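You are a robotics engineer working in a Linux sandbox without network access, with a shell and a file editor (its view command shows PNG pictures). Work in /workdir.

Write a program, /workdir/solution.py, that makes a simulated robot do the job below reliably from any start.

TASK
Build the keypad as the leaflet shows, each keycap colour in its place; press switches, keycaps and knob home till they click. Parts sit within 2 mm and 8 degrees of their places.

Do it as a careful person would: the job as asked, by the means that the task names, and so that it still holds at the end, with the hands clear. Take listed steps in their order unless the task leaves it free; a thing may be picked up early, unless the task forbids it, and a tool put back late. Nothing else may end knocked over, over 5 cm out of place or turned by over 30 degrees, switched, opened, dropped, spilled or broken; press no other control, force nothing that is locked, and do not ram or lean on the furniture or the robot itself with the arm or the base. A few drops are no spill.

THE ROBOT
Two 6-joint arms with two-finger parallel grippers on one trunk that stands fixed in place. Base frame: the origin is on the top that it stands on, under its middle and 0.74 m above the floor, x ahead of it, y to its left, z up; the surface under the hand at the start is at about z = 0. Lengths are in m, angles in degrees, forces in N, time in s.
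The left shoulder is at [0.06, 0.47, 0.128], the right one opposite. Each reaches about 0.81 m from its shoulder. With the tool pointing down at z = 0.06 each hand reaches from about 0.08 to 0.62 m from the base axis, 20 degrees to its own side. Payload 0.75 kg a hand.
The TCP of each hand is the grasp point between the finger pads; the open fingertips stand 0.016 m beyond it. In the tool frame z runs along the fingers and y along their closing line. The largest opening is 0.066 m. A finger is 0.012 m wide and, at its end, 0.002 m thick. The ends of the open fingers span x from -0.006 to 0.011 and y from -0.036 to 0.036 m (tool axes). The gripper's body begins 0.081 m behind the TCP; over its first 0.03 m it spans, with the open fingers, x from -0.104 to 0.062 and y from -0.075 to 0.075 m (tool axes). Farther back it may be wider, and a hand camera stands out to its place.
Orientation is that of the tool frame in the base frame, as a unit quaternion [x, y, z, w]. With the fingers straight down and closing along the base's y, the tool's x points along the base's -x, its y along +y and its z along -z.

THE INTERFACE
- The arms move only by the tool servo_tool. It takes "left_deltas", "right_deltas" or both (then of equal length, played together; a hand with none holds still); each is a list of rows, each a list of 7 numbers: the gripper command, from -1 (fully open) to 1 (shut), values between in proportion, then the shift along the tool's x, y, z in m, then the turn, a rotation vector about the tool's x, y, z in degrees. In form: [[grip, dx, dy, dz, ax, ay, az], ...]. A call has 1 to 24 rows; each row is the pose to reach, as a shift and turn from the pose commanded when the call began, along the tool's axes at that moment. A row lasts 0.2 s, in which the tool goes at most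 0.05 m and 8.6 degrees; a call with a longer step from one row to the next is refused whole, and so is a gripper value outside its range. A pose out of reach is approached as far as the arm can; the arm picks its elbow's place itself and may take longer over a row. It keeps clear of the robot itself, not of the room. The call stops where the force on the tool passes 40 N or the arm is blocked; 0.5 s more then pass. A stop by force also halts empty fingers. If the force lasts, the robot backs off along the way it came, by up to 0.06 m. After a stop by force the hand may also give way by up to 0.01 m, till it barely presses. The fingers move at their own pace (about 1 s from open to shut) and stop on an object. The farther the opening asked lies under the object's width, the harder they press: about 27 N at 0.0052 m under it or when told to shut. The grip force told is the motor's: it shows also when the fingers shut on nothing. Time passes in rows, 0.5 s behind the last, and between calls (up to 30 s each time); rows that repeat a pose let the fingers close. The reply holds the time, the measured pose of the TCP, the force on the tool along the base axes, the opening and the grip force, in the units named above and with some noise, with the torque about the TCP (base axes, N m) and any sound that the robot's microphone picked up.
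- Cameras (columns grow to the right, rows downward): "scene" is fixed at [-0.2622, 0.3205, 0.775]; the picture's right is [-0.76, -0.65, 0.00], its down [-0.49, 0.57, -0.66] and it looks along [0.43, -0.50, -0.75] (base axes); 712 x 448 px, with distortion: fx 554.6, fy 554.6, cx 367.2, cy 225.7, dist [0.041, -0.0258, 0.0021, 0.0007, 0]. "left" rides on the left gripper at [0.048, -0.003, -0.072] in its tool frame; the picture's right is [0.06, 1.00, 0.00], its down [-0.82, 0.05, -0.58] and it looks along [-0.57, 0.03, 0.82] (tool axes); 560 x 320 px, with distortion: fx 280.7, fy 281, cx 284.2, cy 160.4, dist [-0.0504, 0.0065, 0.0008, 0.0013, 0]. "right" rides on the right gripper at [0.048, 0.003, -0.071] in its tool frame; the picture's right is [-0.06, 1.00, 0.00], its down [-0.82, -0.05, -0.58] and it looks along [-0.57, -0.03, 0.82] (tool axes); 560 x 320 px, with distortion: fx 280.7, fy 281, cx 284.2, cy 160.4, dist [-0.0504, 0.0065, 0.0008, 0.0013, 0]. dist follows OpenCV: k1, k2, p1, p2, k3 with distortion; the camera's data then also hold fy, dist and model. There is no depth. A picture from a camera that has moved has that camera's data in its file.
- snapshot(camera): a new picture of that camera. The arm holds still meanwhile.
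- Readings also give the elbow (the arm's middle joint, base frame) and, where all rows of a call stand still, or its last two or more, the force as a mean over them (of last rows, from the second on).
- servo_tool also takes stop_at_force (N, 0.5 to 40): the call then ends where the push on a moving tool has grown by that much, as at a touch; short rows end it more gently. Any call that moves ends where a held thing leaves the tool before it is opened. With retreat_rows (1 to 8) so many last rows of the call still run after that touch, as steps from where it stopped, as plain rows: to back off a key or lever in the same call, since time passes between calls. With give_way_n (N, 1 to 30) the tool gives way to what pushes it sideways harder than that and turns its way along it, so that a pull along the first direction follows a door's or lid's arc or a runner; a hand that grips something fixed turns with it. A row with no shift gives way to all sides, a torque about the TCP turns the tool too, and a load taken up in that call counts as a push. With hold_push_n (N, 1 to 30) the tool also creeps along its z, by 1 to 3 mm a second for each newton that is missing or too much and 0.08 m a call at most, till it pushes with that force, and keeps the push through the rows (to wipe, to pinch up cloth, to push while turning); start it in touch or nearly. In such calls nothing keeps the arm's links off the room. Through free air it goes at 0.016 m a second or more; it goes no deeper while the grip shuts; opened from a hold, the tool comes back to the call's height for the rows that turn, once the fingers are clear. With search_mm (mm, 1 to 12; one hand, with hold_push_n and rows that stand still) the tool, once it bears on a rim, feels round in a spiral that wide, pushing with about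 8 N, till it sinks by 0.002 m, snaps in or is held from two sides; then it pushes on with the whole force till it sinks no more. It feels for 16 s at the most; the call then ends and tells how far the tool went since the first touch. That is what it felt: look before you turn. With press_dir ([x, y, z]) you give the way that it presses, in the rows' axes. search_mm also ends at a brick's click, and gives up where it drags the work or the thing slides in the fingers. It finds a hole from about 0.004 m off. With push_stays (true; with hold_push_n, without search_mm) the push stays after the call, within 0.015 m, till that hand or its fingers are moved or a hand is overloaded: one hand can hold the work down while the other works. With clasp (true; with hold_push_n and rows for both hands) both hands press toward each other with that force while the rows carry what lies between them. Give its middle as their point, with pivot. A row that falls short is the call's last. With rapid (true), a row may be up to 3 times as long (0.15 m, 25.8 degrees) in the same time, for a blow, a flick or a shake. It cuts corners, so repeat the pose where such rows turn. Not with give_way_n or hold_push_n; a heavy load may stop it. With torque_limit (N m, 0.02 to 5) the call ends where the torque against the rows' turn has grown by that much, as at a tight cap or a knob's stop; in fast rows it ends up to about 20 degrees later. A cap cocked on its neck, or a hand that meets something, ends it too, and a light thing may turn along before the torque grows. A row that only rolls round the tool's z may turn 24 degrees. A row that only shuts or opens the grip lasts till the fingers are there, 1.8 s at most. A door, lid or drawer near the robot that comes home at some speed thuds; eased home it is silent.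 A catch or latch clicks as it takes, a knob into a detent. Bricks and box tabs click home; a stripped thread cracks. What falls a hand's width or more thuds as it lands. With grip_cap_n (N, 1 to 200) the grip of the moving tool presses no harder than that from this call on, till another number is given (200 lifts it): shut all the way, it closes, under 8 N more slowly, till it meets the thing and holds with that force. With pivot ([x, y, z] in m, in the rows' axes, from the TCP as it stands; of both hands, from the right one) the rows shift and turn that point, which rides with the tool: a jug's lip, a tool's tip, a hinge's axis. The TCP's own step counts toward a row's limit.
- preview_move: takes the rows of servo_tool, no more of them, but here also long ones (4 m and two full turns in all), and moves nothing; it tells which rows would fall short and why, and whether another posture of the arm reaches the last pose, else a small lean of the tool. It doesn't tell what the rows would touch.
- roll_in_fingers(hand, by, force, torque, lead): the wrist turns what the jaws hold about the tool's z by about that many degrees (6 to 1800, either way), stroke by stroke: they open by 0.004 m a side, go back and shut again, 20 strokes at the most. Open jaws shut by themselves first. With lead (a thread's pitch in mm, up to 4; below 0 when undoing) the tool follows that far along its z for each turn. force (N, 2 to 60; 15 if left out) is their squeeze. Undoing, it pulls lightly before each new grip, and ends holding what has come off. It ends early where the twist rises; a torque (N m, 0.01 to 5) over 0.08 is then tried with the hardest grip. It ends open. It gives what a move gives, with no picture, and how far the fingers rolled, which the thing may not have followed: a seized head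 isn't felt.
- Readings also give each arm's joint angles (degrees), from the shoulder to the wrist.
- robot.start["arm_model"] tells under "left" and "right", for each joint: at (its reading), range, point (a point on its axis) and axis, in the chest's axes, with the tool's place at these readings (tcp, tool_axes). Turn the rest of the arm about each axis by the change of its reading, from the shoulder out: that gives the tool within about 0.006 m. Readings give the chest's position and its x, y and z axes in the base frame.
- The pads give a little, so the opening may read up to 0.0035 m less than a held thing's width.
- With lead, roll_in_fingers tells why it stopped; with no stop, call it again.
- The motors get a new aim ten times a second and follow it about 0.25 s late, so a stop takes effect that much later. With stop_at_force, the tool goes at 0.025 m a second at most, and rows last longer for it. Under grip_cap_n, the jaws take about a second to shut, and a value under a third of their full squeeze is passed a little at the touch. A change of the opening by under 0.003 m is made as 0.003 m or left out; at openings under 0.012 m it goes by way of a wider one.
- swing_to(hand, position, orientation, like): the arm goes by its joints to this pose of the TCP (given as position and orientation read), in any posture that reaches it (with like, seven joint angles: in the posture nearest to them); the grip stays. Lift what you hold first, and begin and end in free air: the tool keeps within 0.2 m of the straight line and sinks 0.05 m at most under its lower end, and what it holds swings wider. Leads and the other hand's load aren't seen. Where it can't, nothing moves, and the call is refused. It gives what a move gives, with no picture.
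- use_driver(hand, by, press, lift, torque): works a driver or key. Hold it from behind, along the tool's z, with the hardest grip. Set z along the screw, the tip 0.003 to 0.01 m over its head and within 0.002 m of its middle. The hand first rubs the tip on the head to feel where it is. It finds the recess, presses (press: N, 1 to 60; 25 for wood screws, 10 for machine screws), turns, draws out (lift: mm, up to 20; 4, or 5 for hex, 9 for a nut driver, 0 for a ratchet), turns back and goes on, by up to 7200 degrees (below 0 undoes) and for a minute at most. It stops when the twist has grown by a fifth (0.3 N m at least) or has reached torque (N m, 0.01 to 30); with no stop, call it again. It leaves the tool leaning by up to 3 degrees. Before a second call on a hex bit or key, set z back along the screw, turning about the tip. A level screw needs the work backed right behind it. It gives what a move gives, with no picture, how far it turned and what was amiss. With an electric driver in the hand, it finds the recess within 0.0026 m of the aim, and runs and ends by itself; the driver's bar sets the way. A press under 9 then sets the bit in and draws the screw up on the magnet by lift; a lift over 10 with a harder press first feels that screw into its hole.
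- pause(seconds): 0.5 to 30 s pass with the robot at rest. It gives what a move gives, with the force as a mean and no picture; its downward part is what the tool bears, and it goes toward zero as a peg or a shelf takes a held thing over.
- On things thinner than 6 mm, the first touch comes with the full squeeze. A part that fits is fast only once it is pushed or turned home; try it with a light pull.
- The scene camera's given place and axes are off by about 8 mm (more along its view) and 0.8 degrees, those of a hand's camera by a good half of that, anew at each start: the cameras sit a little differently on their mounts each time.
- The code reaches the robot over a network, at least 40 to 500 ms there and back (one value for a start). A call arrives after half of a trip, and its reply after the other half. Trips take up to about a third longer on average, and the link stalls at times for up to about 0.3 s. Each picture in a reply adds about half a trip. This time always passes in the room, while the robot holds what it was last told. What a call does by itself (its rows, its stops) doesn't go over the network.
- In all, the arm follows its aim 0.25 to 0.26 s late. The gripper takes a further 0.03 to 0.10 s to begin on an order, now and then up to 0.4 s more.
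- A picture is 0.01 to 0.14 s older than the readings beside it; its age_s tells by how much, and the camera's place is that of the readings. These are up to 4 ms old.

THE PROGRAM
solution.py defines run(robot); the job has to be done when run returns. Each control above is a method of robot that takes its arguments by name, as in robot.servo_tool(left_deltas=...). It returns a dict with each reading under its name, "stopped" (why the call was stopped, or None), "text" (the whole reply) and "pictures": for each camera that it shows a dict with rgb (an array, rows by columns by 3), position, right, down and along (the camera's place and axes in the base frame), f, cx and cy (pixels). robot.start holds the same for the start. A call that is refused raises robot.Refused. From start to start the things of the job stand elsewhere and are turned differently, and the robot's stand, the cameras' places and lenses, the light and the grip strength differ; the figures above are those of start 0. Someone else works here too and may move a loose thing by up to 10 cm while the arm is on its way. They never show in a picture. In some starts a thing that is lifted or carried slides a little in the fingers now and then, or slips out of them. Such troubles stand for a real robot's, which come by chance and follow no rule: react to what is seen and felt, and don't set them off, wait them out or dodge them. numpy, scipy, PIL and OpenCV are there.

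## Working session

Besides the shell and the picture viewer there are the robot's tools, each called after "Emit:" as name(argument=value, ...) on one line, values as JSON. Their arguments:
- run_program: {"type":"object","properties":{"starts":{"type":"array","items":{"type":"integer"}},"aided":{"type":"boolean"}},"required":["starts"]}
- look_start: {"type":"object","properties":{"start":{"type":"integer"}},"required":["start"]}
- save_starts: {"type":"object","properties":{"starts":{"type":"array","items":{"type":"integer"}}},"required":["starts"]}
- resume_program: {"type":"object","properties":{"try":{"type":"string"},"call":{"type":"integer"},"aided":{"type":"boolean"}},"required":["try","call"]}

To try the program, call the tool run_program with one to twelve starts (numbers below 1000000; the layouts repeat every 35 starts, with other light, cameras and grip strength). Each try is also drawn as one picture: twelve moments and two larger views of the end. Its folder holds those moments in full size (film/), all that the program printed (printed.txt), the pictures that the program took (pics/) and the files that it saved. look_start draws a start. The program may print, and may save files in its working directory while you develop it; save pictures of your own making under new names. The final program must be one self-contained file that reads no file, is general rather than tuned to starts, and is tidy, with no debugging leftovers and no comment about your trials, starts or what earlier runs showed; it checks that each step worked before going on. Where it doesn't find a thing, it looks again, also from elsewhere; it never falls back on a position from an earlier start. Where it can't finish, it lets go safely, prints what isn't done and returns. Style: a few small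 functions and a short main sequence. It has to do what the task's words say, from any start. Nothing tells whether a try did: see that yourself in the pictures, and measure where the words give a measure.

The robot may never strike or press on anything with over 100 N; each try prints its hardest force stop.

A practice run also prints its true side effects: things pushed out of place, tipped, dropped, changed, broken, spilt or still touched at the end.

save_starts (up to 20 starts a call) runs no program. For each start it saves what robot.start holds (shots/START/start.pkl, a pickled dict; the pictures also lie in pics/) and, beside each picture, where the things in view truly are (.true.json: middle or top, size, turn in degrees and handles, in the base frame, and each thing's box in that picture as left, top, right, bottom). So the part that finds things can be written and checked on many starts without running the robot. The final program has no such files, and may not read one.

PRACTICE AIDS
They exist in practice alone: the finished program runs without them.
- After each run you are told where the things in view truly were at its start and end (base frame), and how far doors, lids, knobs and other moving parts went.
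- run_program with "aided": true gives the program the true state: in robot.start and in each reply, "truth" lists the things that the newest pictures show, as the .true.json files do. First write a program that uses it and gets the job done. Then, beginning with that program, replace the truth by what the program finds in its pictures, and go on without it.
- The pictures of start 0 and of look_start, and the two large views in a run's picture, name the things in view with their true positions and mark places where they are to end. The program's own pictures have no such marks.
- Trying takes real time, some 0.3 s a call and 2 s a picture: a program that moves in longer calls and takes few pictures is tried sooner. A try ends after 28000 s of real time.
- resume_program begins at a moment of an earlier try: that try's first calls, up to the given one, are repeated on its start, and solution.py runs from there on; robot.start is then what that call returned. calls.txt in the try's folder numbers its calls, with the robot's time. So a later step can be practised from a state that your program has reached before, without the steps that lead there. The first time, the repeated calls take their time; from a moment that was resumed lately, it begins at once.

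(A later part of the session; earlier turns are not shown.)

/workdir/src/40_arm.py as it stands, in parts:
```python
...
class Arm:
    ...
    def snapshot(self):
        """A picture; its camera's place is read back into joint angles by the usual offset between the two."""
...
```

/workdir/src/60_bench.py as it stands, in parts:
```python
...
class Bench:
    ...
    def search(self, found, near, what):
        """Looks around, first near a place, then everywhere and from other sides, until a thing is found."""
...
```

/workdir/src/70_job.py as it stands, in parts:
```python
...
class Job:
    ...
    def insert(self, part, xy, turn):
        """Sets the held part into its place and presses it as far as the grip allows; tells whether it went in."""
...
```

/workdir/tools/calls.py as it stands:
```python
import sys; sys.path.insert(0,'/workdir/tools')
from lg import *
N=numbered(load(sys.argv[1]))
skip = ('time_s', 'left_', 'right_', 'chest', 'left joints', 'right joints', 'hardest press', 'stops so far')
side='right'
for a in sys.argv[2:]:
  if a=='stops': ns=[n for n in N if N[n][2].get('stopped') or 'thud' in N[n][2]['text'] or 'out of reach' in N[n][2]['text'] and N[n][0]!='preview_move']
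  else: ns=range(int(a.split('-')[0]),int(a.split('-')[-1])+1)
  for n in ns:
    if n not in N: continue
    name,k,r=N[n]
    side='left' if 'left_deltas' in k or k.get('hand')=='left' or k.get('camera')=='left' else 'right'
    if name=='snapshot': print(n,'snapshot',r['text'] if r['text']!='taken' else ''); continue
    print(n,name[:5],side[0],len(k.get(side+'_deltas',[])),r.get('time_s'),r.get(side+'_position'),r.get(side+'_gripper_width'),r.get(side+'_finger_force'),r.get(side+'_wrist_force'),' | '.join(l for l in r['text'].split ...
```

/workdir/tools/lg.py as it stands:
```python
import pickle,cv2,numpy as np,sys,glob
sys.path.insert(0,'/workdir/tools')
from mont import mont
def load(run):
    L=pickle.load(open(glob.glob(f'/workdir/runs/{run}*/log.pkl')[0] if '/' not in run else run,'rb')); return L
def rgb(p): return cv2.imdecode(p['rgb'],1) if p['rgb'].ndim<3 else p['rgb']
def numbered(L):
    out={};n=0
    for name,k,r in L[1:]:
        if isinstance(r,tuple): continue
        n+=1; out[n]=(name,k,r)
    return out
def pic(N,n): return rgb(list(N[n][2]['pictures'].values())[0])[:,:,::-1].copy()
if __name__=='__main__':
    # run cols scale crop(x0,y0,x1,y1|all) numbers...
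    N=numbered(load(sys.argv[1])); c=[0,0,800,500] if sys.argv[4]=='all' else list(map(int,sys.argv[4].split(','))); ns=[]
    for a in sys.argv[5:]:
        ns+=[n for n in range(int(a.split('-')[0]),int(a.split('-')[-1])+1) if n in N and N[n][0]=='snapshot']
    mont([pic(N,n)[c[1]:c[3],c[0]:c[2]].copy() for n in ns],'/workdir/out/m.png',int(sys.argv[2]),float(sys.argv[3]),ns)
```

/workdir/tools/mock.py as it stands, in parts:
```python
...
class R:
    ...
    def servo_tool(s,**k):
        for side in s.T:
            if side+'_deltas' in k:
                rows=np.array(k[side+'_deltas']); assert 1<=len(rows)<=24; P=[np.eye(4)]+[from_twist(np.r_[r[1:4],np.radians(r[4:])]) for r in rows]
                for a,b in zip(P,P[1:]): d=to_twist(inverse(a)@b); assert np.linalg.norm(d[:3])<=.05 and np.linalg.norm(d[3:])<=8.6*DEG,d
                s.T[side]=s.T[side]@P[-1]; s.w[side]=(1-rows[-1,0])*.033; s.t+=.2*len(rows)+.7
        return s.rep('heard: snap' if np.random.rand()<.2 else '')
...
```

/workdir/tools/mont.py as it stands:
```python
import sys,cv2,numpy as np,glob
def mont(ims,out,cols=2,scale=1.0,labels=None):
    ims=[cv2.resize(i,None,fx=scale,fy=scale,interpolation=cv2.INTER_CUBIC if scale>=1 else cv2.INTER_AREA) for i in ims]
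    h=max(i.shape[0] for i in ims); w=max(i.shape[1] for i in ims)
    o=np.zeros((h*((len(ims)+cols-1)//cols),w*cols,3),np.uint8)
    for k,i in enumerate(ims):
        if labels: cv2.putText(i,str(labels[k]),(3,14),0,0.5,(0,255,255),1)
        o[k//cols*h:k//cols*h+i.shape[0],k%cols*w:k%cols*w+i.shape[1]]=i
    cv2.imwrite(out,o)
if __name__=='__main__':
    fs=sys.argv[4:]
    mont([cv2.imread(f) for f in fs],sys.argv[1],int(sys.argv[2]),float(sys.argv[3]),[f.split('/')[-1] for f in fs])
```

```bash
cd /workdir && awk '$1>=463' runs/023_start14/printed.txt | grep -v "case\|^\.\.\." | cut -c1-80; awk '$1>=209 && $1<=232' runs/023_start6/printed.txt | cut -c1-100; grep "leaflet\|wall" runs/023_start6/printed.txt
```

```text
 463  719.3 gap 0.95 [-0.19  0.   -0.3   0.94 -0.53  0.53]
 463  719.3 SEATED white keycap 1
 463  719.3 PLAN purple keycap right -22.00 1.44 None 0.00
 465  724.9 confirm 0.99 [-0.07 -1.26 -0.51] purple keycap
 467  727.0 confirm 1.00 [ 0.24 -0.15 -0.07] purple keycap
 469  731.3 line [0.61 0.2  1.  ]
 470  733.1 grasp [ 0.02  0.55 -0.61] rpy [-0.08  0.18  0.22] 16.80
 472  734.6 hold 1.00 [-1.97  0.    0.95] rpy [ 0.12  0.26 -0.12] 16.80
 474  738.6 hold 0.98 [-2.03  0.01  1.28] rpy [ 0.17  0.25 -0.07] 16.80
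 476  740.7 hold 0.99 [-2.05  0.01  1.44] rpy [ 0.22  0.23 -0.04] 16.80
 478  744.7 line [ 0.03  0.31 -0.28]
 480  747.2 SLID 0.97 [ 0.4  -0.02  1.63] rpy [0.06 6.53 0.25]
 480  747.2 hold 0.97 [ 0.4  -0.02  1.63] rpy [0.06 6.53 0.25] 16.80
 480  747.2 down [-0.66  0.45 28.5 ] [ 0.7 -0.2 12.2] 0
 481  749.3   push 5 [ 1.4  1.6 17.3] None
 482  750.8   push 10 [-2.6  0.1 11.7] None
 483  752.3   push 15 [-0.6  8.4 18.3] None
 484  753.8   push 20 [-0.5 13.2 15.5] None
 485  755.2   push 25 [ 1.2 17.1 18.8] None
 486  756.7   push 30 [ 2.5 18.  23.5] None
 488  758.4 hold 0.98 [0.17 0.02 1.97] rpy [-0.02  7.24  0.34] 16.40
 488  758.4 pressed 0 [-0.07  0.04 26.72]
 492  762.6 gap 0.93 [-0.06 -0.08 -0.84  1.13 -0.02 -0.97]
 495  769.0 line [ 0.46 -0.09 -0.12]
 497  773.0   push 5 [ 0.  -2.3 12.8] None
 498  774.5   push 10 [ 1.3  5.1 15.4] None
 499  776.0   push 15 [ 3.5  7.5 19.9] None
 500  777.4   push 20 [ 2.3  5.6 20.1] None
 501  778.9   push 25 [ 0.9 10.1 24.1] None
 502  780.4   push 30 [ 3.3 14.7 28.5] None
 503  782.1 tapped 0 [-0.88  0.66 -1.31] rpy [-0.73 -0.29 -1.82]
 507  785.7 gap 0.92 [ 0.11 -0.02 -0.4   0.74  0.26  0.26]
 507  785.7 SEATED purple keycap 0
 507  785.7 PLAN knob right -8.00 0.76 None 0.00
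 510  793.0 confirm 0.77 [-1.15  0.1   0.24] knob
 512  795.5 confirm 0.81 [0.06 0.06 0.4 ] knob
 514  799.9 line [ 0.28 -0.04 -0.13]
 515  801.5 grasp [ 0.91 -0.81  1.24] rpy [ 0.04  0.23 -0.08] 25.70
 517  803.0 hold 0.92 [-0.46 -0.11  0.27] rpy [-0.07  0.01 -0.  ] 25.70
 519  806.7 hold 0.91 [-0.54 -0.11  0.42] rpy [-0.15  0.01 -0.  ] 25.70
 521  808.5 hold 0.81 [-0.57 -0.11  0.48] rpy [-0.19 -0.02 -0.  ] 25.70
 523  812.5 line [0.24 2.25 1.56]
 525  816.1 line [-0.5  -0.2   0.28]
 527  818.6 SLID 0.86 [-0.35  0.08 -0.03] rpy [0.36 2.62 0.04]
 527  818.6 hold 0.86 [-0.35  0.08 -0.03] rpy [0.36 2.62 0.04] 25.70
 527  818.6 down [ 0.16  0.59 23.64] [-0.5  1.9  6.3] 0
 528  820.5   push 5 [ 0.6  5.3 11.5] None
 529  821.8   push 10 [-0.1  4.9 13.5] None
 530  823.0   push 15 [ 0.8  7.  17.3] None
 532  824.1 hold 0.73 [-0.45  0.06  0.22] rpy [0.26 2.16 0.41] 25.00
 532  824.1 pressed 1 [-0.09  0.7  21.3 ]
 536  828.9 gap 0.82 [-0.31 -0.32  1.36  0.49 -0.35  0.01]
 539  835.9 line [ 0.24 -0.39  0.74]
 541  839.6   push 5 [ 3.5  6.2 19. ] None
 542  840.9   push 10 [ 0.8  4.5 24.1] None
 543  842.2   push 15 [ 0.7  0.2 24.2] None
 544  843.5   push 20 [ 1.8  3.9 27.6] None
 545  844.8   push 25 [ 2.6  6.  33.7] None
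 546  846.0 tapped 0 [-0.09 -0.34  0.22] rpy [ 0.04 -0.66  0.07]
 550  849.7 gap 0.79 [-0.2  -0.23  1.95  0.52 -0.12  0.02]
 553  856.9 line [ 0.23 -0.46 -0.04]
 555  860.7   push 5 [ 3.5  6.8 17.7] None
 556  862.0   push 10 [ 2.8  7.4 20.9] None
 557  863.3   push 15 [ 1.8  1.2 21.6] None
 558  864.6   push 20 [ 3.4  7.1 28.9] None
 559  865.8   push 25 [ 4.2  8.3 33.5] None
 560  867.1 tapped 0 [-0.15 -0.28  0.11] rpy [-0.02 -0.69  0.19]
 564  870.8 gap 0.87 [-0.18 -0.34  2.2   0.29 -0.05  0.02]
 567  877.9 line [0.1  0.83 0.75]
 569  881.7   push 5 [ 0.9  2.4 19.9] None
 570  883.0   push 10 [-1.6 -2.9 20.7] None
 571  884.3   push 15 [-1.4 -1.2 23.1] None
 572  885.5   push 20 [ 1.5  2.1 32. ] None
 573  886.8 tapped 0 [ 0.36 -0.06  0.07] rpy [ 0.01 -0.11 -0.49]
 576  890.5 SEATED knob 1
 209  349.9 case 0.83 177 [-0.24  0.23 -0.18]
 209  349.9 gap 0.90 [-0.12  0.19  0.71  0.13  0.53 -0.72]
 209  349.9 SEATED switch 1
 209  349.9 PLAN switch right -22.00 2.03 None 0.00
 211  354.7 confirm 0.91 [ 0.24 -0.88 -0.2 ] switch
 213  356.6 confirm 0.91 [-0.51  0.03 -0.04] switch
 215  361.1 line [ 0.28  0.49 -0.62]
 216  363.4 grasp [-0.83 -0.07  1.37] rpy [ 0.06 -0.05  0.04] 15.10
 218  364.9 hold 0.94 [-0.36  0.    0.27] rpy [-0.    0.12  0.12] 15.10
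 221  372.9 hold 0.91 [-0.35  0.02  0.33] rpy [0.02 0.45 0.07] 15.10
 221  372.9 case 0.86 152 [0.63 2.12 0.39]
 222  374.8 PLAN switch right -21.55 3.04 [ 310. -100.    0.] rpy [0. 0. 0.] None
 225  382.3 hold 0.96 [-0.37  0.01  0.24] rpy [ 0.03  0.5  -0.02] 15.10
 227  386.8 rest [ 309.79 -100.65    0.06] rpy [-0.09 -0.01 89.95] [0.4 1.9 8.8]
 230  390.6 PLAN switch right -22.00 2.04 None 0.00
 232  393.1 confirm 0.93 [ 0.04  0.38 -0.13] switch
  42   87.6 leaflet 0.10 [ 496. -260.    0.] rpy [ 0.   0.  -4.5]
  42   87.6 wall 0.44 -640.00 20.00
```

```bash
cd /workdir && python - <<'E'
import glob,re,numpy as np
np.set_printoptions(suppress=True,precision=2,linewidth=200)
# gap readings by kind, split by whether a click had been heard before
G={}
for d in sorted(glob.glob('runs/02[03]*')):
    clicked=False; ev=[]
    for l in open(d+'/printed.txt'):
        m=re.search(r'PLAN (.*) (right|left)',l)
        if m: kind=m[1].split()[-1]; clicked=False; ev=[]
        if re.search(r'(pressed|tapped) [12]',l) or re.search(r'down .* [12]$',l.strip()): clicked=True
        m=re.search(r'gap (\S+) \[(.*)\]',l)
        if m: ev.append([clicked,float(m[1]),*map(float,m[2].split())])
        if 'SEATED' in l:
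            for e in ev: G.setdefault((kind,'clicked' if e[0] else 'later' if clicked else 'never'),[]).append(e[1:])
for k in sorted(G):
    v=np.array(G[k]); print(k,len(v),'z',np.sort(v[:,3]).round(1) if len(v)<30 else np.percentile(v[:,3],[0,2,10,50,90,98,100]),'xy',v[:,1:3].mean(0),v[:,1:3].std(0),'minsupport',v[:,0].min())
E
```

```text
('keycap', 'clicked') 69 z [-0.54 -0.43  0.1   0.49  1.22  1.78  1.96] xy [0.   0.06] [0.22 0.11] minsupport 0.85
('keycap', 'never') 2 z [-0.8 -0.4] xy [ 0.03 -0.05] [0.08 0.03] minsupport 0.92
('knob', 'clicked') 12 z [-0.2 -0.2 -0.  -0.   0.1  0.2  0.2  0.8  0.9  1.4  2.   2.2] xy [-0.49 -0.14] [0.17 0.13] minsupport 0.56
('knob', 'later') 5 z [-0.2  1.   1.3  1.4  1.5] xy [-0.48 -0.14] [0.05 0.04] minsupport 0.61
('switch', 'clicked') 72 z [-3.12 -2.42 -0.95 -0.04  0.7   8.18  8.78] xy [ 0.08 -0.01] [0.21 0.16] minsupport 0.71
('switch', 'later') 21 z [-0.3 -0.2  0.1  0.2  0.6  0.6  0.7  1.   1.1  1.2  1.3  1.3  1.4  1.6  1.9  2.   2.5  3.   3.5  6.   9. ] xy [0.05 0.01] [0.19 0.25] minsupport 0.56
('switch', 'never') 16 z [-1.9 -1.4 -1.2 -0.4 -0.4 -0.2 -0.2  0.1  0.2  0.2  0.3  0.5  0.7  0.9  1.9  2.2] xy [ 0.1  -0.06] [0.18 0.19] minsupport 0.61
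```

```bash
cd /workdir && python tools/calls.py 023_start14 478-507 | cut -c1-110; cat > solution.py <<'E'
import numpy as np
from scipy.spatial.transform import Rotation
def run(robot):
    r=robot.start; R=Rotation.from_quat(r['right_orientation']).as_matrix(); g=1-2*0.0286/0.066
    def go(dz,grip,n=6,**k):
        v=R.T@np.array([0,0,dz]); r=robot.servo_tool(right_deltas=[[grip,*(v*(i+1)/n).tolist(),0,0,0] for i in range(n)]+[[grip,*v.tolist(),0,0,0]]*2,**k)
        print(r['right_position'],r['right_gripper_width'],r['right_finger_force'],r['right_wrist_force'],r['stopped'],'snap' in r['text'])
    go(-0.029,g)
    go(0,1,8,grip_cap_n=3)
    robot.snapshot(camera='right')
    go(0.012,1,10)
    robot.snapshot(camera='right')
    print('.'*1000)
E
```

```text
478 servo r 7 744.7 [0.1834, -0.1073, 0.0463] 0.0168 8.5 [-1.1, 1.3, 6.2] 
479 servo r 9 747.2 [0.1829, -0.1064, 0.0426] 0.0168 7.7 [0.7, -0.2, 12.2] 
480 snapshot 
481 servo r 4 749.3 [0.1826, -0.1064, 0.0423] 0.0164 29.2 [1.4, 1.6, 17.3] 
482 servo r 4 750.8 [0.1828, -0.1068, 0.0412] 0.0164 29.5 [-2.6, 0.1, 11.7] 
483 servo r 4 752.3 [0.1828, -0.1068, 0.0411] 0.0164 29.5 [-0.6, 8.4, 18.3] 
484 servo r 4 753.8 [0.1827, -0.1068, 0.041] 0.0164 29.2 [-0.5, 13.2, 15.5] 
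485 servo r 4 755.2 [0.1823, -0.1073, 0.0405] 0.0164 29.8 [1.2, 17.1, 18.8] 
486 servo r 4 756.7 [0.1823, -0.1076, 0.0402] 0.0164 29.7 [2.5, 18.0, 23.5] 
487 servo r 5 758.4 [0.1825, -0.1073, 0.0405] 0.0164 29.6 [-1.8, -1.0, -4.7] 
488 snapshot 
489 servo r 1 759.9 [0.1827, -0.1072, 0.0412] 0.0168 8.4 [-0.6, -0.7, 0.4] 
490 servo r 1 761.0 [0.1829, -0.1074, 0.0413] 0.0269 0.0 [-3.6, -4.5, -3.0] 
491 servo r 5 762.6 [0.1825, -0.1072, 0.0705] 0.0269 0.1 [-0.7, -1.1, -9.2] 
492 snapshot 
493 servo r 1 765.3 [0.183, -0.107, 0.0723] 0.0 0.0 [0.3, 0.1, -7.7] 
494 servo r 6 767.1 [0.1838, -0.1025, 0.0576] 0.0 0.0 [-0.4, 2.0, 5.4] 
495 servo r 6 769.0 [0.1839, -0.103, 0.0521] 0.0 0.1 [1.9, 2.7, 6.0] 
496 servo r 9 771.5 [0.1844, -0.1021, 0.0511] 0.0 0.0 [0.8, -1.2, 15.2] 
497 servo r 4 773.0 [0.185, -0.1025, 0.0504] 0.0 0.3 [0.0, -2.3, 12.8] 
498 servo r 4 774.5 [0.1841, -0.1034, 0.0498] 0.0 0.0 [1.3, 5.1, 15.4] 
499 servo r 4 776.0 [0.184, -0.1038, 0.0496] 0.0 0.0 [3.5, 7.5, 19.9] 
500 servo r 4 777.4 [0.1841, -0.1041, 0.0495] 0.0 0.0 [2.3, 5.6, 20.1] 
501 servo r 4 778.9 [0.1841, -0.1043, 0.0494] 0.0 0.1 [0.9, 10.1, 24.1] 
502 servo r 4 780.4 [0.184, -0.1046, 0.0494] 0.0 0.0 [3.3, 14.7, 28.5] 
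503 servo r 5 782.1 [0.1841, -0.1042, 0.0508] 0.0 0.1 [-1.4, -1.3, 0.7] 
504 servo r 1 783.0 [0.1841, -0.1037, 0.0512] 0.0 0.0 [-2.1, -2.3, -0.1] 
505 servo r 4 784.4 [0.1842, -0.1027, 0.0696] 0.0 0.2 [-1.1, -1.9, -8.4] 
506 servo r 1 785.7 [0.1853, -0.1027, 0.0717] 0.0289 0.1 [3.0, 3.7, -5.0] 
507 snapshot 
```

Emit:
resume_program(try="023_start14", call=506)

```text
start 14: the program ran to its end; ended at 796 s after 5 calls; force stops 0; side effects: none; picture: runs/024_start14/film.png
truly, at the start (base frame, m): keypad case middle [0.203, -0.093, 0.016], turned -88.0 degrees; key switch middle [0.255, 0.032, 0.008], turned -76.0 degrees; red keycap middle [0.345, -0.154, 0.005], turned 176.0 degrees; key switch middle [0.297, -0.235, 0.008], turned 56.0 degrees; yellow keycap middle [0.293, -0.013, 0.005], turned -123.0 degrees; key switch middle [0.176, 0.091, 0.008], turned 127.0 degrees; green keycap middle [0.269, -0.403, 0.005], turned -165.0 degrees; key switch middle [0.245, -0.269, 0.008], turned 5.0 degrees; blue keycap middle [0.188, -0.244, 0.005], turned 49.0 degrees; key switch middle [0.1, 0.039, 0.008], turned -134.0 degrees; white keycap middle [0.325, -0.088, 0.005], turned -134.0 degrees; key switch middle [0.085, -0.052, 0.008], turned 55.0 degrees; purple keycap middle [0.089, -0.106, 0.005], turned 157.0 degrees; volume knob middle [0.164, -0.311, 0.008], turned 5.0 degrees; clock leaflet middle [0.517, 0.51, 0.133], turned -90.0 degrees; gold cover plate middle [0.323, 0.51, 0.014], turned -88.0 degrees
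truly, at the end (base frame, m): keypad case middle [0.204, -0.093, 0.016], turned -88.0 degrees; key switch middle [0.223, -0.072, 0.021], turned -88.0 degrees; red keycap middle [0.222, -0.047, 0.03], turned -178.0 degrees; key switch middle [0.224, -0.097, 0.021], turned 92.0 degrees; yellow keycap middle [0.223, -0.072, 0.03], turned -88.0 degrees; key switch middle [0.182, -0.048, 0.021], turned -178.0 degrees; green keycap middle [0.224, -0.097, 0.03], turned -88.0 degrees; key switch middle [0.222, -0.047, 0.021], turned 2.0 degrees; blue keycap middle [0.182, -0.048, 0.03], turned 92.0 degrees; white keycap middle [0.183, -0.073, 0.03], turned -88.0 degrees; purple keycap middle [0.184, -0.098, 0.031], turned 93.0 degrees; volume knob middle [0.164, -0.311, 0.008], turned 5.0 degrees; gold cover plate middle [0.323, 0.51, 0.014], turned -88.0 degrees; cover rest middle [0.323, 0.51, 0.006], turned -90.0 degrees; clock leaflet middle [0.517, 0.51, 0.133], turned -90.0 degrees; keypad leaflet middle [0.516, -0.219, 0.133], turned -93.0 degrees
[0.1878, -0.0976, 0.0583] 0.0289 0.0 [0.8, 2.5, 6.0] None False
[0.1866, -0.0984, 0.0558] 0.0 19.3 [-0.7, 0.8, 3.2] None False
[0.1846, -0.1038, 0.0544] 0.0 19.6 [0.3, 0.8, -8.9] None False
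........................................................................................................................................................................................................................................................................................................................................................................................................................................................................................................................................................................................................................................................................................................................................................................................................................................................................................................................................................................................................................................
```

```bash
cd /workdir && cat > solution.py <<'E'
import numpy as np
from scipy.spatial.transform import Rotation
def run(robot):
    r=robot.start; R=Rotation.from_quat(r['right_orientation']).as_matrix(); g=1-2*0.0286/0.066
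    def go(d,grip,n=6,**k):
        v=R.T@np.array(d); r=robot.servo_tool(right_deltas=[[grip,*(v*(i+1)/n).tolist(),0,0,0] for i in range(n)]+[[grip,*v.tolist(),0,0,0]]*2,**k)
        print(r['right_position'],r['right_gripper_width'],r['right_finger_force'],r['right_wrist_force'],r['stopped'],'snap' in r['text']); return np.array(r['right_position'])
    p=go([0,0,-0.03],g)
    for i in range(3): p=go(0.8*(np.array([0.1827,-0.1072,0.0435])-p),g)
    go([0,0,0.004],1,9,grip_cap_n=3)
    robot.snapshot(camera='right')
    go([0,0,0.024],1,14)
    robot.snapshot(camera='right')
    print('.'*1000)
E
```

```text
(no output)
```

Emit:
resume_program(try="023_start14", call=506)

```text
start 14: the program ran to its end; ended at 803 s after 8 calls; force stops 0; side effects: kp purple is still touched; picture: runs/025_start14/film.png
truly, at the start (base frame, m): keypad case middle [0.203, -0.093, 0.016], turned -88.0 degrees; key switch middle [0.255, 0.032, 0.008], turned -76.0 degrees; red keycap middle [0.345, -0.154, 0.005], turned 176.0 degrees; key switch middle [0.297, -0.235, 0.008], turned 56.0 degrees; yellow keycap middle [0.293, -0.013, 0.005], turned -123.0 degrees; key switch middle [0.176, 0.091, 0.008], turned 127.0 degrees; green keycap middle [0.269, -0.403, 0.005], turned -165.0 degrees; key switch middle [0.245, -0.269, 0.008], turned 5.0 degrees; blue keycap middle [0.188, -0.244, 0.005], turned 49.0 degrees; key switch middle [0.1, 0.039, 0.008], turned -134.0 degrees; white keycap middle [0.325, -0.088, 0.005], turned -134.0 degrees; key switch middle [0.085, -0.052, 0.008], turned 55.0 degrees; purple keycap middle [0.089, -0.106, 0.005], turned 157.0 degrees; volume knob middle [0.164, -0.311, 0.008], turned 5.0 degrees; clock leaflet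 middle [0.517, 0.51, 0.133], turned -90.0 degrees; gold cover plate middle [0.323, 0.51, 0.014], turned -88.0 degrees
truly, at the end (base frame, m): keypad case middle [0.204, -0.094, 0.016], turned -88.0 degrees; key switch middle [0.223, -0.072, 0.021], turned -88.0 degrees; red keycap middle [0.222, -0.047, 0.03], turned -178.0 degrees; key switch middle [0.224, -0.097, 0.021], turned 92.0 degrees; yellow keycap middle [0.223, -0.072, 0.03], turned -88.0 degrees; key switch middle [0.182, -0.048, 0.021], turned -178.0 degrees; green keycap middle [0.224, -0.097, 0.03], turned -88.0 degrees; key switch middle [0.222, -0.047, 0.021], turned 2.0 degrees; blue keycap middle [0.182, -0.048, 0.03], turned 92.0 degrees; key switch middle [0.184, -0.098, 0.021], turned -88.0 degrees; white keycap middle [0.183, -0.073, 0.03], turned -88.0 degrees; purple keycap middle [0.181, -0.099, 0.045], turned 84.0 degrees; volume knob middle [0.164, -0.311, 0.008], turned 5.0 degrees; gold cover plate middle [0.323, 0.51, 0.014], turned -88.0 degrees; cover rest middle [0.323, 0.51, 0.006], turned -90.0 degrees; clock leaflet middle [0.517, 0.51, 0.133], turned -90.0 degrees
[0.1879, -0.0976, 0.0572] 0.0289 0.0 [1.3, 2.0, 6.1] None False
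[0.1844, -0.1046, 0.0456] 0.0289 0.0 [1.5, 2.2, 6.3] None False
[0.1824, -0.1078, 0.0418] 0.0289 0.1 [2.3, 3.1, 6.1] None False
[0.182, -0.108, 0.0414] 0.0289 0.1 [0.8, -0.7, 0.4] None False
[0.1816, -0.1082, 0.0417] 0.0175 4.9 [1.3, 2.2, -5.5] None False
[0.1794, -0.1138, 0.0573] 0.0168 2.5 [-0.6, -1.5, -9.6] None False
........................................................................................................................................................................................................................................................................................................................................................................................................................................................................................................................................................................................................................................................................................................................................................................................................................................................................................................................................................................................................................................
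```

```bash
cd /workdir && cat > tools/pull.py <<'E'
# writes a solution.py that pulls lightly on the part whose SEATED note has this call number
import sys,re; sys.path.insert(0,'/workdir/tools')
from lg import *
run,n=sys.argv[1],int(sys.argv[2]); N=numbered(load(run))
lines=[l.split() for l in open(f'/workdir/runs/{run}/printed.txt') if l.split() and l.split()[0].isdigit()]
m=max(int(w[0]) for w in lines if w[2] in('pressed','down') and int(w[0])<n)
while N[m][0]!='servo_tool': m-=1
while N[n][0]!='servo_tool': n-=1
side='left' if 'left_deltas' in N[m][1] else 'right'
print('resume at',n,side,N[m][2][side+'_position'],N[n][2][side+'_position'],N[n][2][side+'_gripper_width'])
open('/workdir/solution.py','w').write(f'''import numpy as np
from scipy.spatial.transform import Rotation
def run(robot):
    r=robot.start; R=Rotation.from_quat(r['{side}_orientation']).as_matrix(); g=1-2*0.025/0.066
    def go(d,grip,n=6,**k):
        v=R.T@np.array(d); r=robot.servo_tool({side}_deltas=[[grip,*(v*(i+1)/n).tolist(),0,0,0] for i in range(n)]+[[grip,*v.tolist(),0,0,0]]*2,**k)
        print(r['{side}_position'],r['{side}_gripper_width'],r['{side}_finger_force'],r['{side}_wrist_force'],r['stopped'],'snap' in r['text']); return np.array(r['{side}_position'])
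    goal=np.array({N[m][2][side+'_position']})+[0,0,0.0015]
    p=go([0,0,-0.025],g)
    for i in range(3): p=go(0.8*(goal-p),g)
    go([0,0,0.004],1,9,grip_cap_n=3)
    go([0,0,0.024],1,14)
''')
E
grep "SEATED.* 0" runs/017*/printed.txt runs/02[03]*/printed.txt; awk '$1>=110 && $1<=139' runs/020_start5/printed.txt | grep -v "case\|hold";  awk '$1>=240 && $1<=286' runs/023_start5/printed.txt | grep -v "case\|hold"; python tools/pull.py 020_start5 139
```

```text
runs/017_start1/printed.txt: 104  200.6 SEATED switch 0
runs/017_start1/printed.txt: 171  308.7 SEATED switch 0
runs/017_start1/printed.txt: 457  785.8 SEATED red keycap 0
runs/017_start5/printed.txt: 520  875.4 SEATED white keycap 0
runs/020_start3/printed.txt: 208  343.2 SEATED switch 0
runs/020_start5/printed.txt: 139  258.1 SEATED switch 0
runs/023_start0/printed.txt: 249  472.4 SEATED switch 0
runs/023_start13/printed.txt: 460  748.0 SEATED switch 0
runs/023_start13/printed.txt: 708 1154.2 SEATED switch 0
runs/023_start14/printed.txt: 507  785.7 SEATED purple keycap 0
runs/023_start5/printed.txt: 284  524.5 SEATED switch 0
 112  218.3 line [-0.15 -0.02 -0.31]
 114  220.9 down [ 0.06  0.02 13.76] [ 0.6 -0.6 12.1] 0
 115  223.2   push 5 [-1.5 -3.  11.4] None
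 116  224.7   push 10 [ 2.2  4.9 17.7] None
 117  226.1   push 15 [ 1.5  5.2 15.8] None
 119  227.4 pressed 0 [-0.12 -0.08 13.2 ]
 123  232.5 gap 0.93 [ 0.3  -0.11  0.19 -0.07 -0.72  0.01]
 126  239.0 line [0.09 0.44 0.24]
 128  243.1   push 5 [ 0.1  1.  15.9] None
 129  244.6   push 10 [-0.1  1.9 18.5] None
 130  246.1   push 15 [ 4.4  7.5 23.1] None
 131  247.6   push 20 [ 2.5  8.9 27.6] None
 132  249.1   push 25 [ 1.   4.1 27.8] None
 133  250.7   push 30 [-2.9  2.3 28.6] None
 134  252.2   push 35 [-1.4  6.9 33.6] None
 135  253.9 tapped 0 [-0.21 -0.74  0.54] rpy [ 0.8  -0.18 -0.79]
 139  258.1 gap 0.90 [ 0.1  -0.18  0.67 -0.11 -0.62  0.44]
 139  258.1 SEATED switch 0
 139  258.1 PLAN switch right 0.00 0.88 None 0.00
 240  452.3 line [ 0.66  0.87 -0.86]
 242  456.0 line [0.16 0.27 0.32]
 244  458.7 down [-0.01 -0.11 13.69] [ 0.6  1.3 12.6] 0
 245  461.3   push 5 [ 1.8  3.1 18.1] None
 246  462.8   push 10 [-0.5  0.3 19.3] None
 247  464.2   push 15 [-2.9 -1.3 21.4] None
 249  465.7 pressed 0 [-0.03 -0.19 13.54]
 253  470.8 gap 0.86 [ 0.29 -0.19 -0.22 -0.1  -0.37  0.79]
 256  478.0 line [-0.46 -0.26 -0.59]
 258  482.4   push 5 [-0.2  1.1 11.4] None
 259  484.2   push 10 [ 2.7  6.7 17.8] None
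 260  485.8   push 15 [ 1.5  4.6 19.8] None
 261  487.5   push 20 [ 1.9  5.8 23. ] None
 262  489.1   push 25 [ 3.2  9.9 26.9] None
 263  490.6   push 30 [ 1.6  7.3 27.6] None
 264  492.1   push 35 [ 4.1 12.2 33.3] None
 265  493.9 tapped 0 [ 2.11 -1.3   0.73] rpy [ 1.18  0.39 -0.98]
 269  498.1 gap 0.91 [ 0.02  0.2   0.9   0.37 -0.74 -0.2 ]
 272  505.6 line [-0.24 -0.12 -0.66]
 274  510.0   push 5 [ 2.9  5.8 14.3] None
 275  511.7   push 10 [ 4.4  7.3 16.1] None
 276  513.4   push 15 [ 0.6  1.5 16. ] None
 277  515.0   push 20 [ 2.6  7.2 21.1] None
 278  516.7   push 25 [ 4.1 10.9 26.3] None
 279  518.5   push 30 [ 3.2  9.6 29.4] None
 280  520.1 tapped 0 [ 0.56 -0.72  1.07] rpy [ 0.99 -0.04 -0.69]
 284  524.5 gap 0.88 [ 0.36 -0.14 -0.35  0.02 -0.55  0.46]
 284  524.5 SEATED switch 0
 286  524.5 PLAN red keycap right -22.00 1.88 None 0.00
resume at 138 right [0.2252, -0.1545, 0.0405] [0.2256, -0.1516, 0.0684] 0.027
```

Emit:
resume_program(try="020_start5", call=138)

```text
start 5: the program ran to its end; ended at 275 s after 6 calls; force stops 0; side effects: kp switch4 is still touched; picture: runs/026_start5/film.png
truly, at the start (base frame, m): keypad case middle [0.25, -0.167, 0.016], turned 83.0 degrees; key switch middle [0.329, 0.013, 0.008], turned 25.0 degrees; red keycap middle [0.128, -0.349, 0.005], turned 148.0 degrees; key switch middle [0.158, -0.079, 0.008], turned -89.0 degrees; yellow keycap middle [0.333, -0.216, 0.005], turned 8.0 degrees; key switch middle [0.142, 0.059, 0.008], turned 22.0 degrees; green keycap middle [0.276, -0.326, 0.005], turned -9.0 degrees; key switch middle [0.429, -0.012, 0.008], turned -11.0 degrees; blue keycap middle [0.423, -0.27, 0.005], turned -100.0 degrees; key switch middle [0.353, -0.037, 0.008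], turned -152.0 degrees; white keycap middle [0.333, -0.286, 0.005], turned -78.0 degrees; key switch middle [0.237, -0.067, 0.008], turned -178.0 degrees; purple keycap middle [0.204, -0.266, 0.005], turned -153.0 degrees; volume knob middle [0.367, -0.413, 0.008], turned 144.0 degrees; clock leaflet middle [0.567, 0.51, 0.133], turned -90.0 degrees; gold cover plate middle [0.373, 0.51, 0.014], turned -88.0 degrees
truly, at the end (base frame, m): keypad case middle [0.249, -0.167, 0.016], turned 83.0 degrees; key switch middle [0.329, 0.013, 0.008], turned 25.0 degrees; red keycap middle [0.128, -0.349, 0.005], turned 148.0 degrees; key switch middle [0.227, -0.186, 0.021], turned -97.0 degrees; yellow keycap middle [0.333, -0.216, 0.005], turned 8.0 degrees; key switch middle [0.142, 0.059, 0.008], turned 22.0 degrees; key switch middle [0.429, -0.012, 0.008], turned -11.0 degrees; blue keycap middle [0.423, -0.27, 0.005], turned -100.0 degrees; key switch middle [0.23, -0.161, 0.021], turned -97.0 degrees; key switch middle [0.224, -0.211, 0.021], turned 173.0 degrees; purple keycap middle [0.204, -0.266, 0.005], turned -153.0 degrees; volume knob middle [0.367, -0.413, 0.008], turned 144.0 degrees; gold cover plate middle [0.373, 0.51, 0.014], turned -88.0 degrees; cover rest middle [0.373, 0.51, 0.006], turned -90.0 degrees; clock base middle [0.253, 0.51, 0.024], turned -90.0 degrees; black sleeve middle [0.338, 0.335, 0.01], turned 90.0 degrees
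[0.2284, -0.1467, 0.0569] 0.0241 0.0 [-0.3, 0.0, 5.0] None False
[0.2244, -0.1537, 0.0447] 0.0241 0.1 [0.6, 1.8, 5.4] None False
[0.2247, -0.1535, 0.0418] 0.0241 0.1 [-2.4, -2.6, 4.0] None False
[0.2256, -0.1549, 0.0409] 0.0241 0.0 [1.4, 3.6, 3.2] None False
[0.2255, -0.1551, 0.0409] 0.0142 4.2 [-0.9, -1.6, -2.9] None False
[0.2239, -0.1608, 0.0459] 0.0029 4.3 [0.5, 0.8, 0.2] stopped in row 9 (right hand): the held thing left the tool; the commanded pose is now the measured one False
```

```bash
cd /workdir && ls && ls src tools runs && wc -l src/* && cat tools/build.sh tools/dev.py tools/common.py tools/skip.py
```

```text
out
pics
runs
shots
solution.py
src
start0
tools
runs:
002_start1
004_start1
005_start1
006_start2
007_start2
008_start0
009_start11
009_start3
010_start10
010_start4
011_start10
011_start11
011_start26
011_start34
012_start11
012_start34
013_start11
013_start34
014_start10
014_start11
014_start34
015_start10
015_start11
015_start34
016_start25
016_start26
016_start32
016_start34
017_start1
017_start2
017_start3
017_start5
018_start2
018_start24
019_start2
020_start0
020_start22
020_start29
020_start3
020_start5
020_start7
021_start5
022_start5
023_start0
023_start12
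023_start13
023_start14
023_start5
023_start6
023_start8
023_start9
024_start14
025_start14
026_start5

src:
10_kin.py
20_shapes.py
30_vision.py
40_arm.py
50_room.py
55_finding.py
60_bench.py
70_job.py

tools:
base.py
build.sh
cal1.py
cal2.py
cal3.py
cal4.py
calls.py
clk.py
common.py
crops.py
dbg1.py
dbg2.py
det0.py
dev.py
dims.py
fing.py
fric.py
fric2.py
fric3.py
fric4.py
held.py
kin.py
lags.py
lg.py
mock.py
mont.py
need.py
noise.py
plans.py
plot.py
prev.py
prev2.py
prev3.py
prev4.py
prev5.py
prev6.py
prev7.py
pull.py
replay.py
shape.py
sheet.py
skip.py
stats.py
stiff.py
sum.py
t_core.py
top.py
v0.py
wall.py
why.py
x1.py
x2.py
x3.py
x4.py
x5.py
x6.py
x7.py
  112 src/10_kin.py
  126 src/20_shapes.py
  267 src/30_vision.py
  207 src/40_arm.py
  121 src/50_room.py
  129 src/55_finding.py
  206 src/60_bench.py
  274 src/70_job.py
 1442 total
#!/bin/bash
# usage: build.sh [dev tail]
cd /workdir
if [ -z "$1" ]; then cat src/*.py > solution.py; else cat src/*.py tools/dev.py "$@" > solution.py; fi
python -c "import ast;ast.parse(open('solution.py').read())" && wc -l solution.py


# ================================================================ development harness
import pickle, time
np.set_printoptions(suppress=True, linewidth=200, precision=2)
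class Logged:
    def __init__(s, robot):
        s._r = robot; s.start = robot.start; s.Refused = robot.Refused; s.log = [('start', {}, robot.start)]; s.truth = {}; s.now = 0; s.n = 0
    def __getattr__(s, name):
        def call(**k):
            try: r = getattr(s._r, name)(**k)
            except s.Refused as e:
                s.log.append((name, k, ('refused', str(e)))); raise
            s.n += 1; s.now = r.get('time_s', s.now)
            c = dict(r); c['pictures'] = {n: dict(p, rgb=cv2.imencode('.png', p['rgb'])[1]) for n, p in r.get('pictures', {}).items()}
            s.log.append((name, k, c)); s.last = r
            return r
        return call
    def dump(s): pickle.dump(s.log, open('log.pkl', 'wb'))
def extra(reply):
    skip = ('time_s', 'left_', 'right_', 'chest', 'left joints', 'right joints', 'hardest press', 'stops so far')
    return ' | '.join(l for l in reply['text'].split('\n') if l and not l.startswith(skip))
def show(m): return '%s rpy %s' % ((m[:3, 3] * 1e3).round(2), Rotation.from_matrix(m[:3, :3]).as_euler('xyz', degrees=True).round(2))
def overlay(shot, items, name=None, s=2):
    im = cv2.resize(shot.image[:, :, ::-1].astype(np.uint8), None, fx=s, fy=s, interpolation=cv2.INTER_CUBIC)
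    for c in cv2.findContours(cv2.resize(shot.clear, None, fx=s, fy=s, interpolation=cv2.INTER_NEAREST), cv2.RETR_LIST, cv2.CHAIN_APPROX_NONE)[0]: cv2.polylines(im, [c], True, (255, 0, 255), 1)
    for shape, view in items:
        p, n, seen = shot.trace(shape, view); seen &= shot.shows(p)
        for u in p[seen]: cv2.circle(im, tuple(np.round(((u + .5) * s - .5) * 16).astype(int).tolist()), 12, (0, 255, 0), -1, cv2.LINE_AA, 4)
    if name: cv2.imwrite(name, im)
    return im
ROBOT = None
def note(*items):
    def f(a):
        if isinstance(a, np.ndarray) and a.shape == (4, 4): return show(a)
        if isinstance(a, (float, np.floating)): return '%.2f' % a
        return str(a)
    print('%4d %6.1f' % (ROBOT.n, ROBOT.now), *map(f, items))
_run = run
def run(robot):
    global ROBOT
    ROBOT = robot = Logged(robot)
    try: _run(robot)
    finally: robot.dump(); print('.' * 2000)
def run(robot):
    job, missing = Job(robot), []
    job.bench.survey()
    for name, xy in STEPS:
        if xy in missing: continue
        try: job.fit_part(name, xy)
        except Stuck as reason:
            note("STUCK", reason); missing.append(xy)
            if job.bench.held(): break
    job.bench.park(job.bench.arm)
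```

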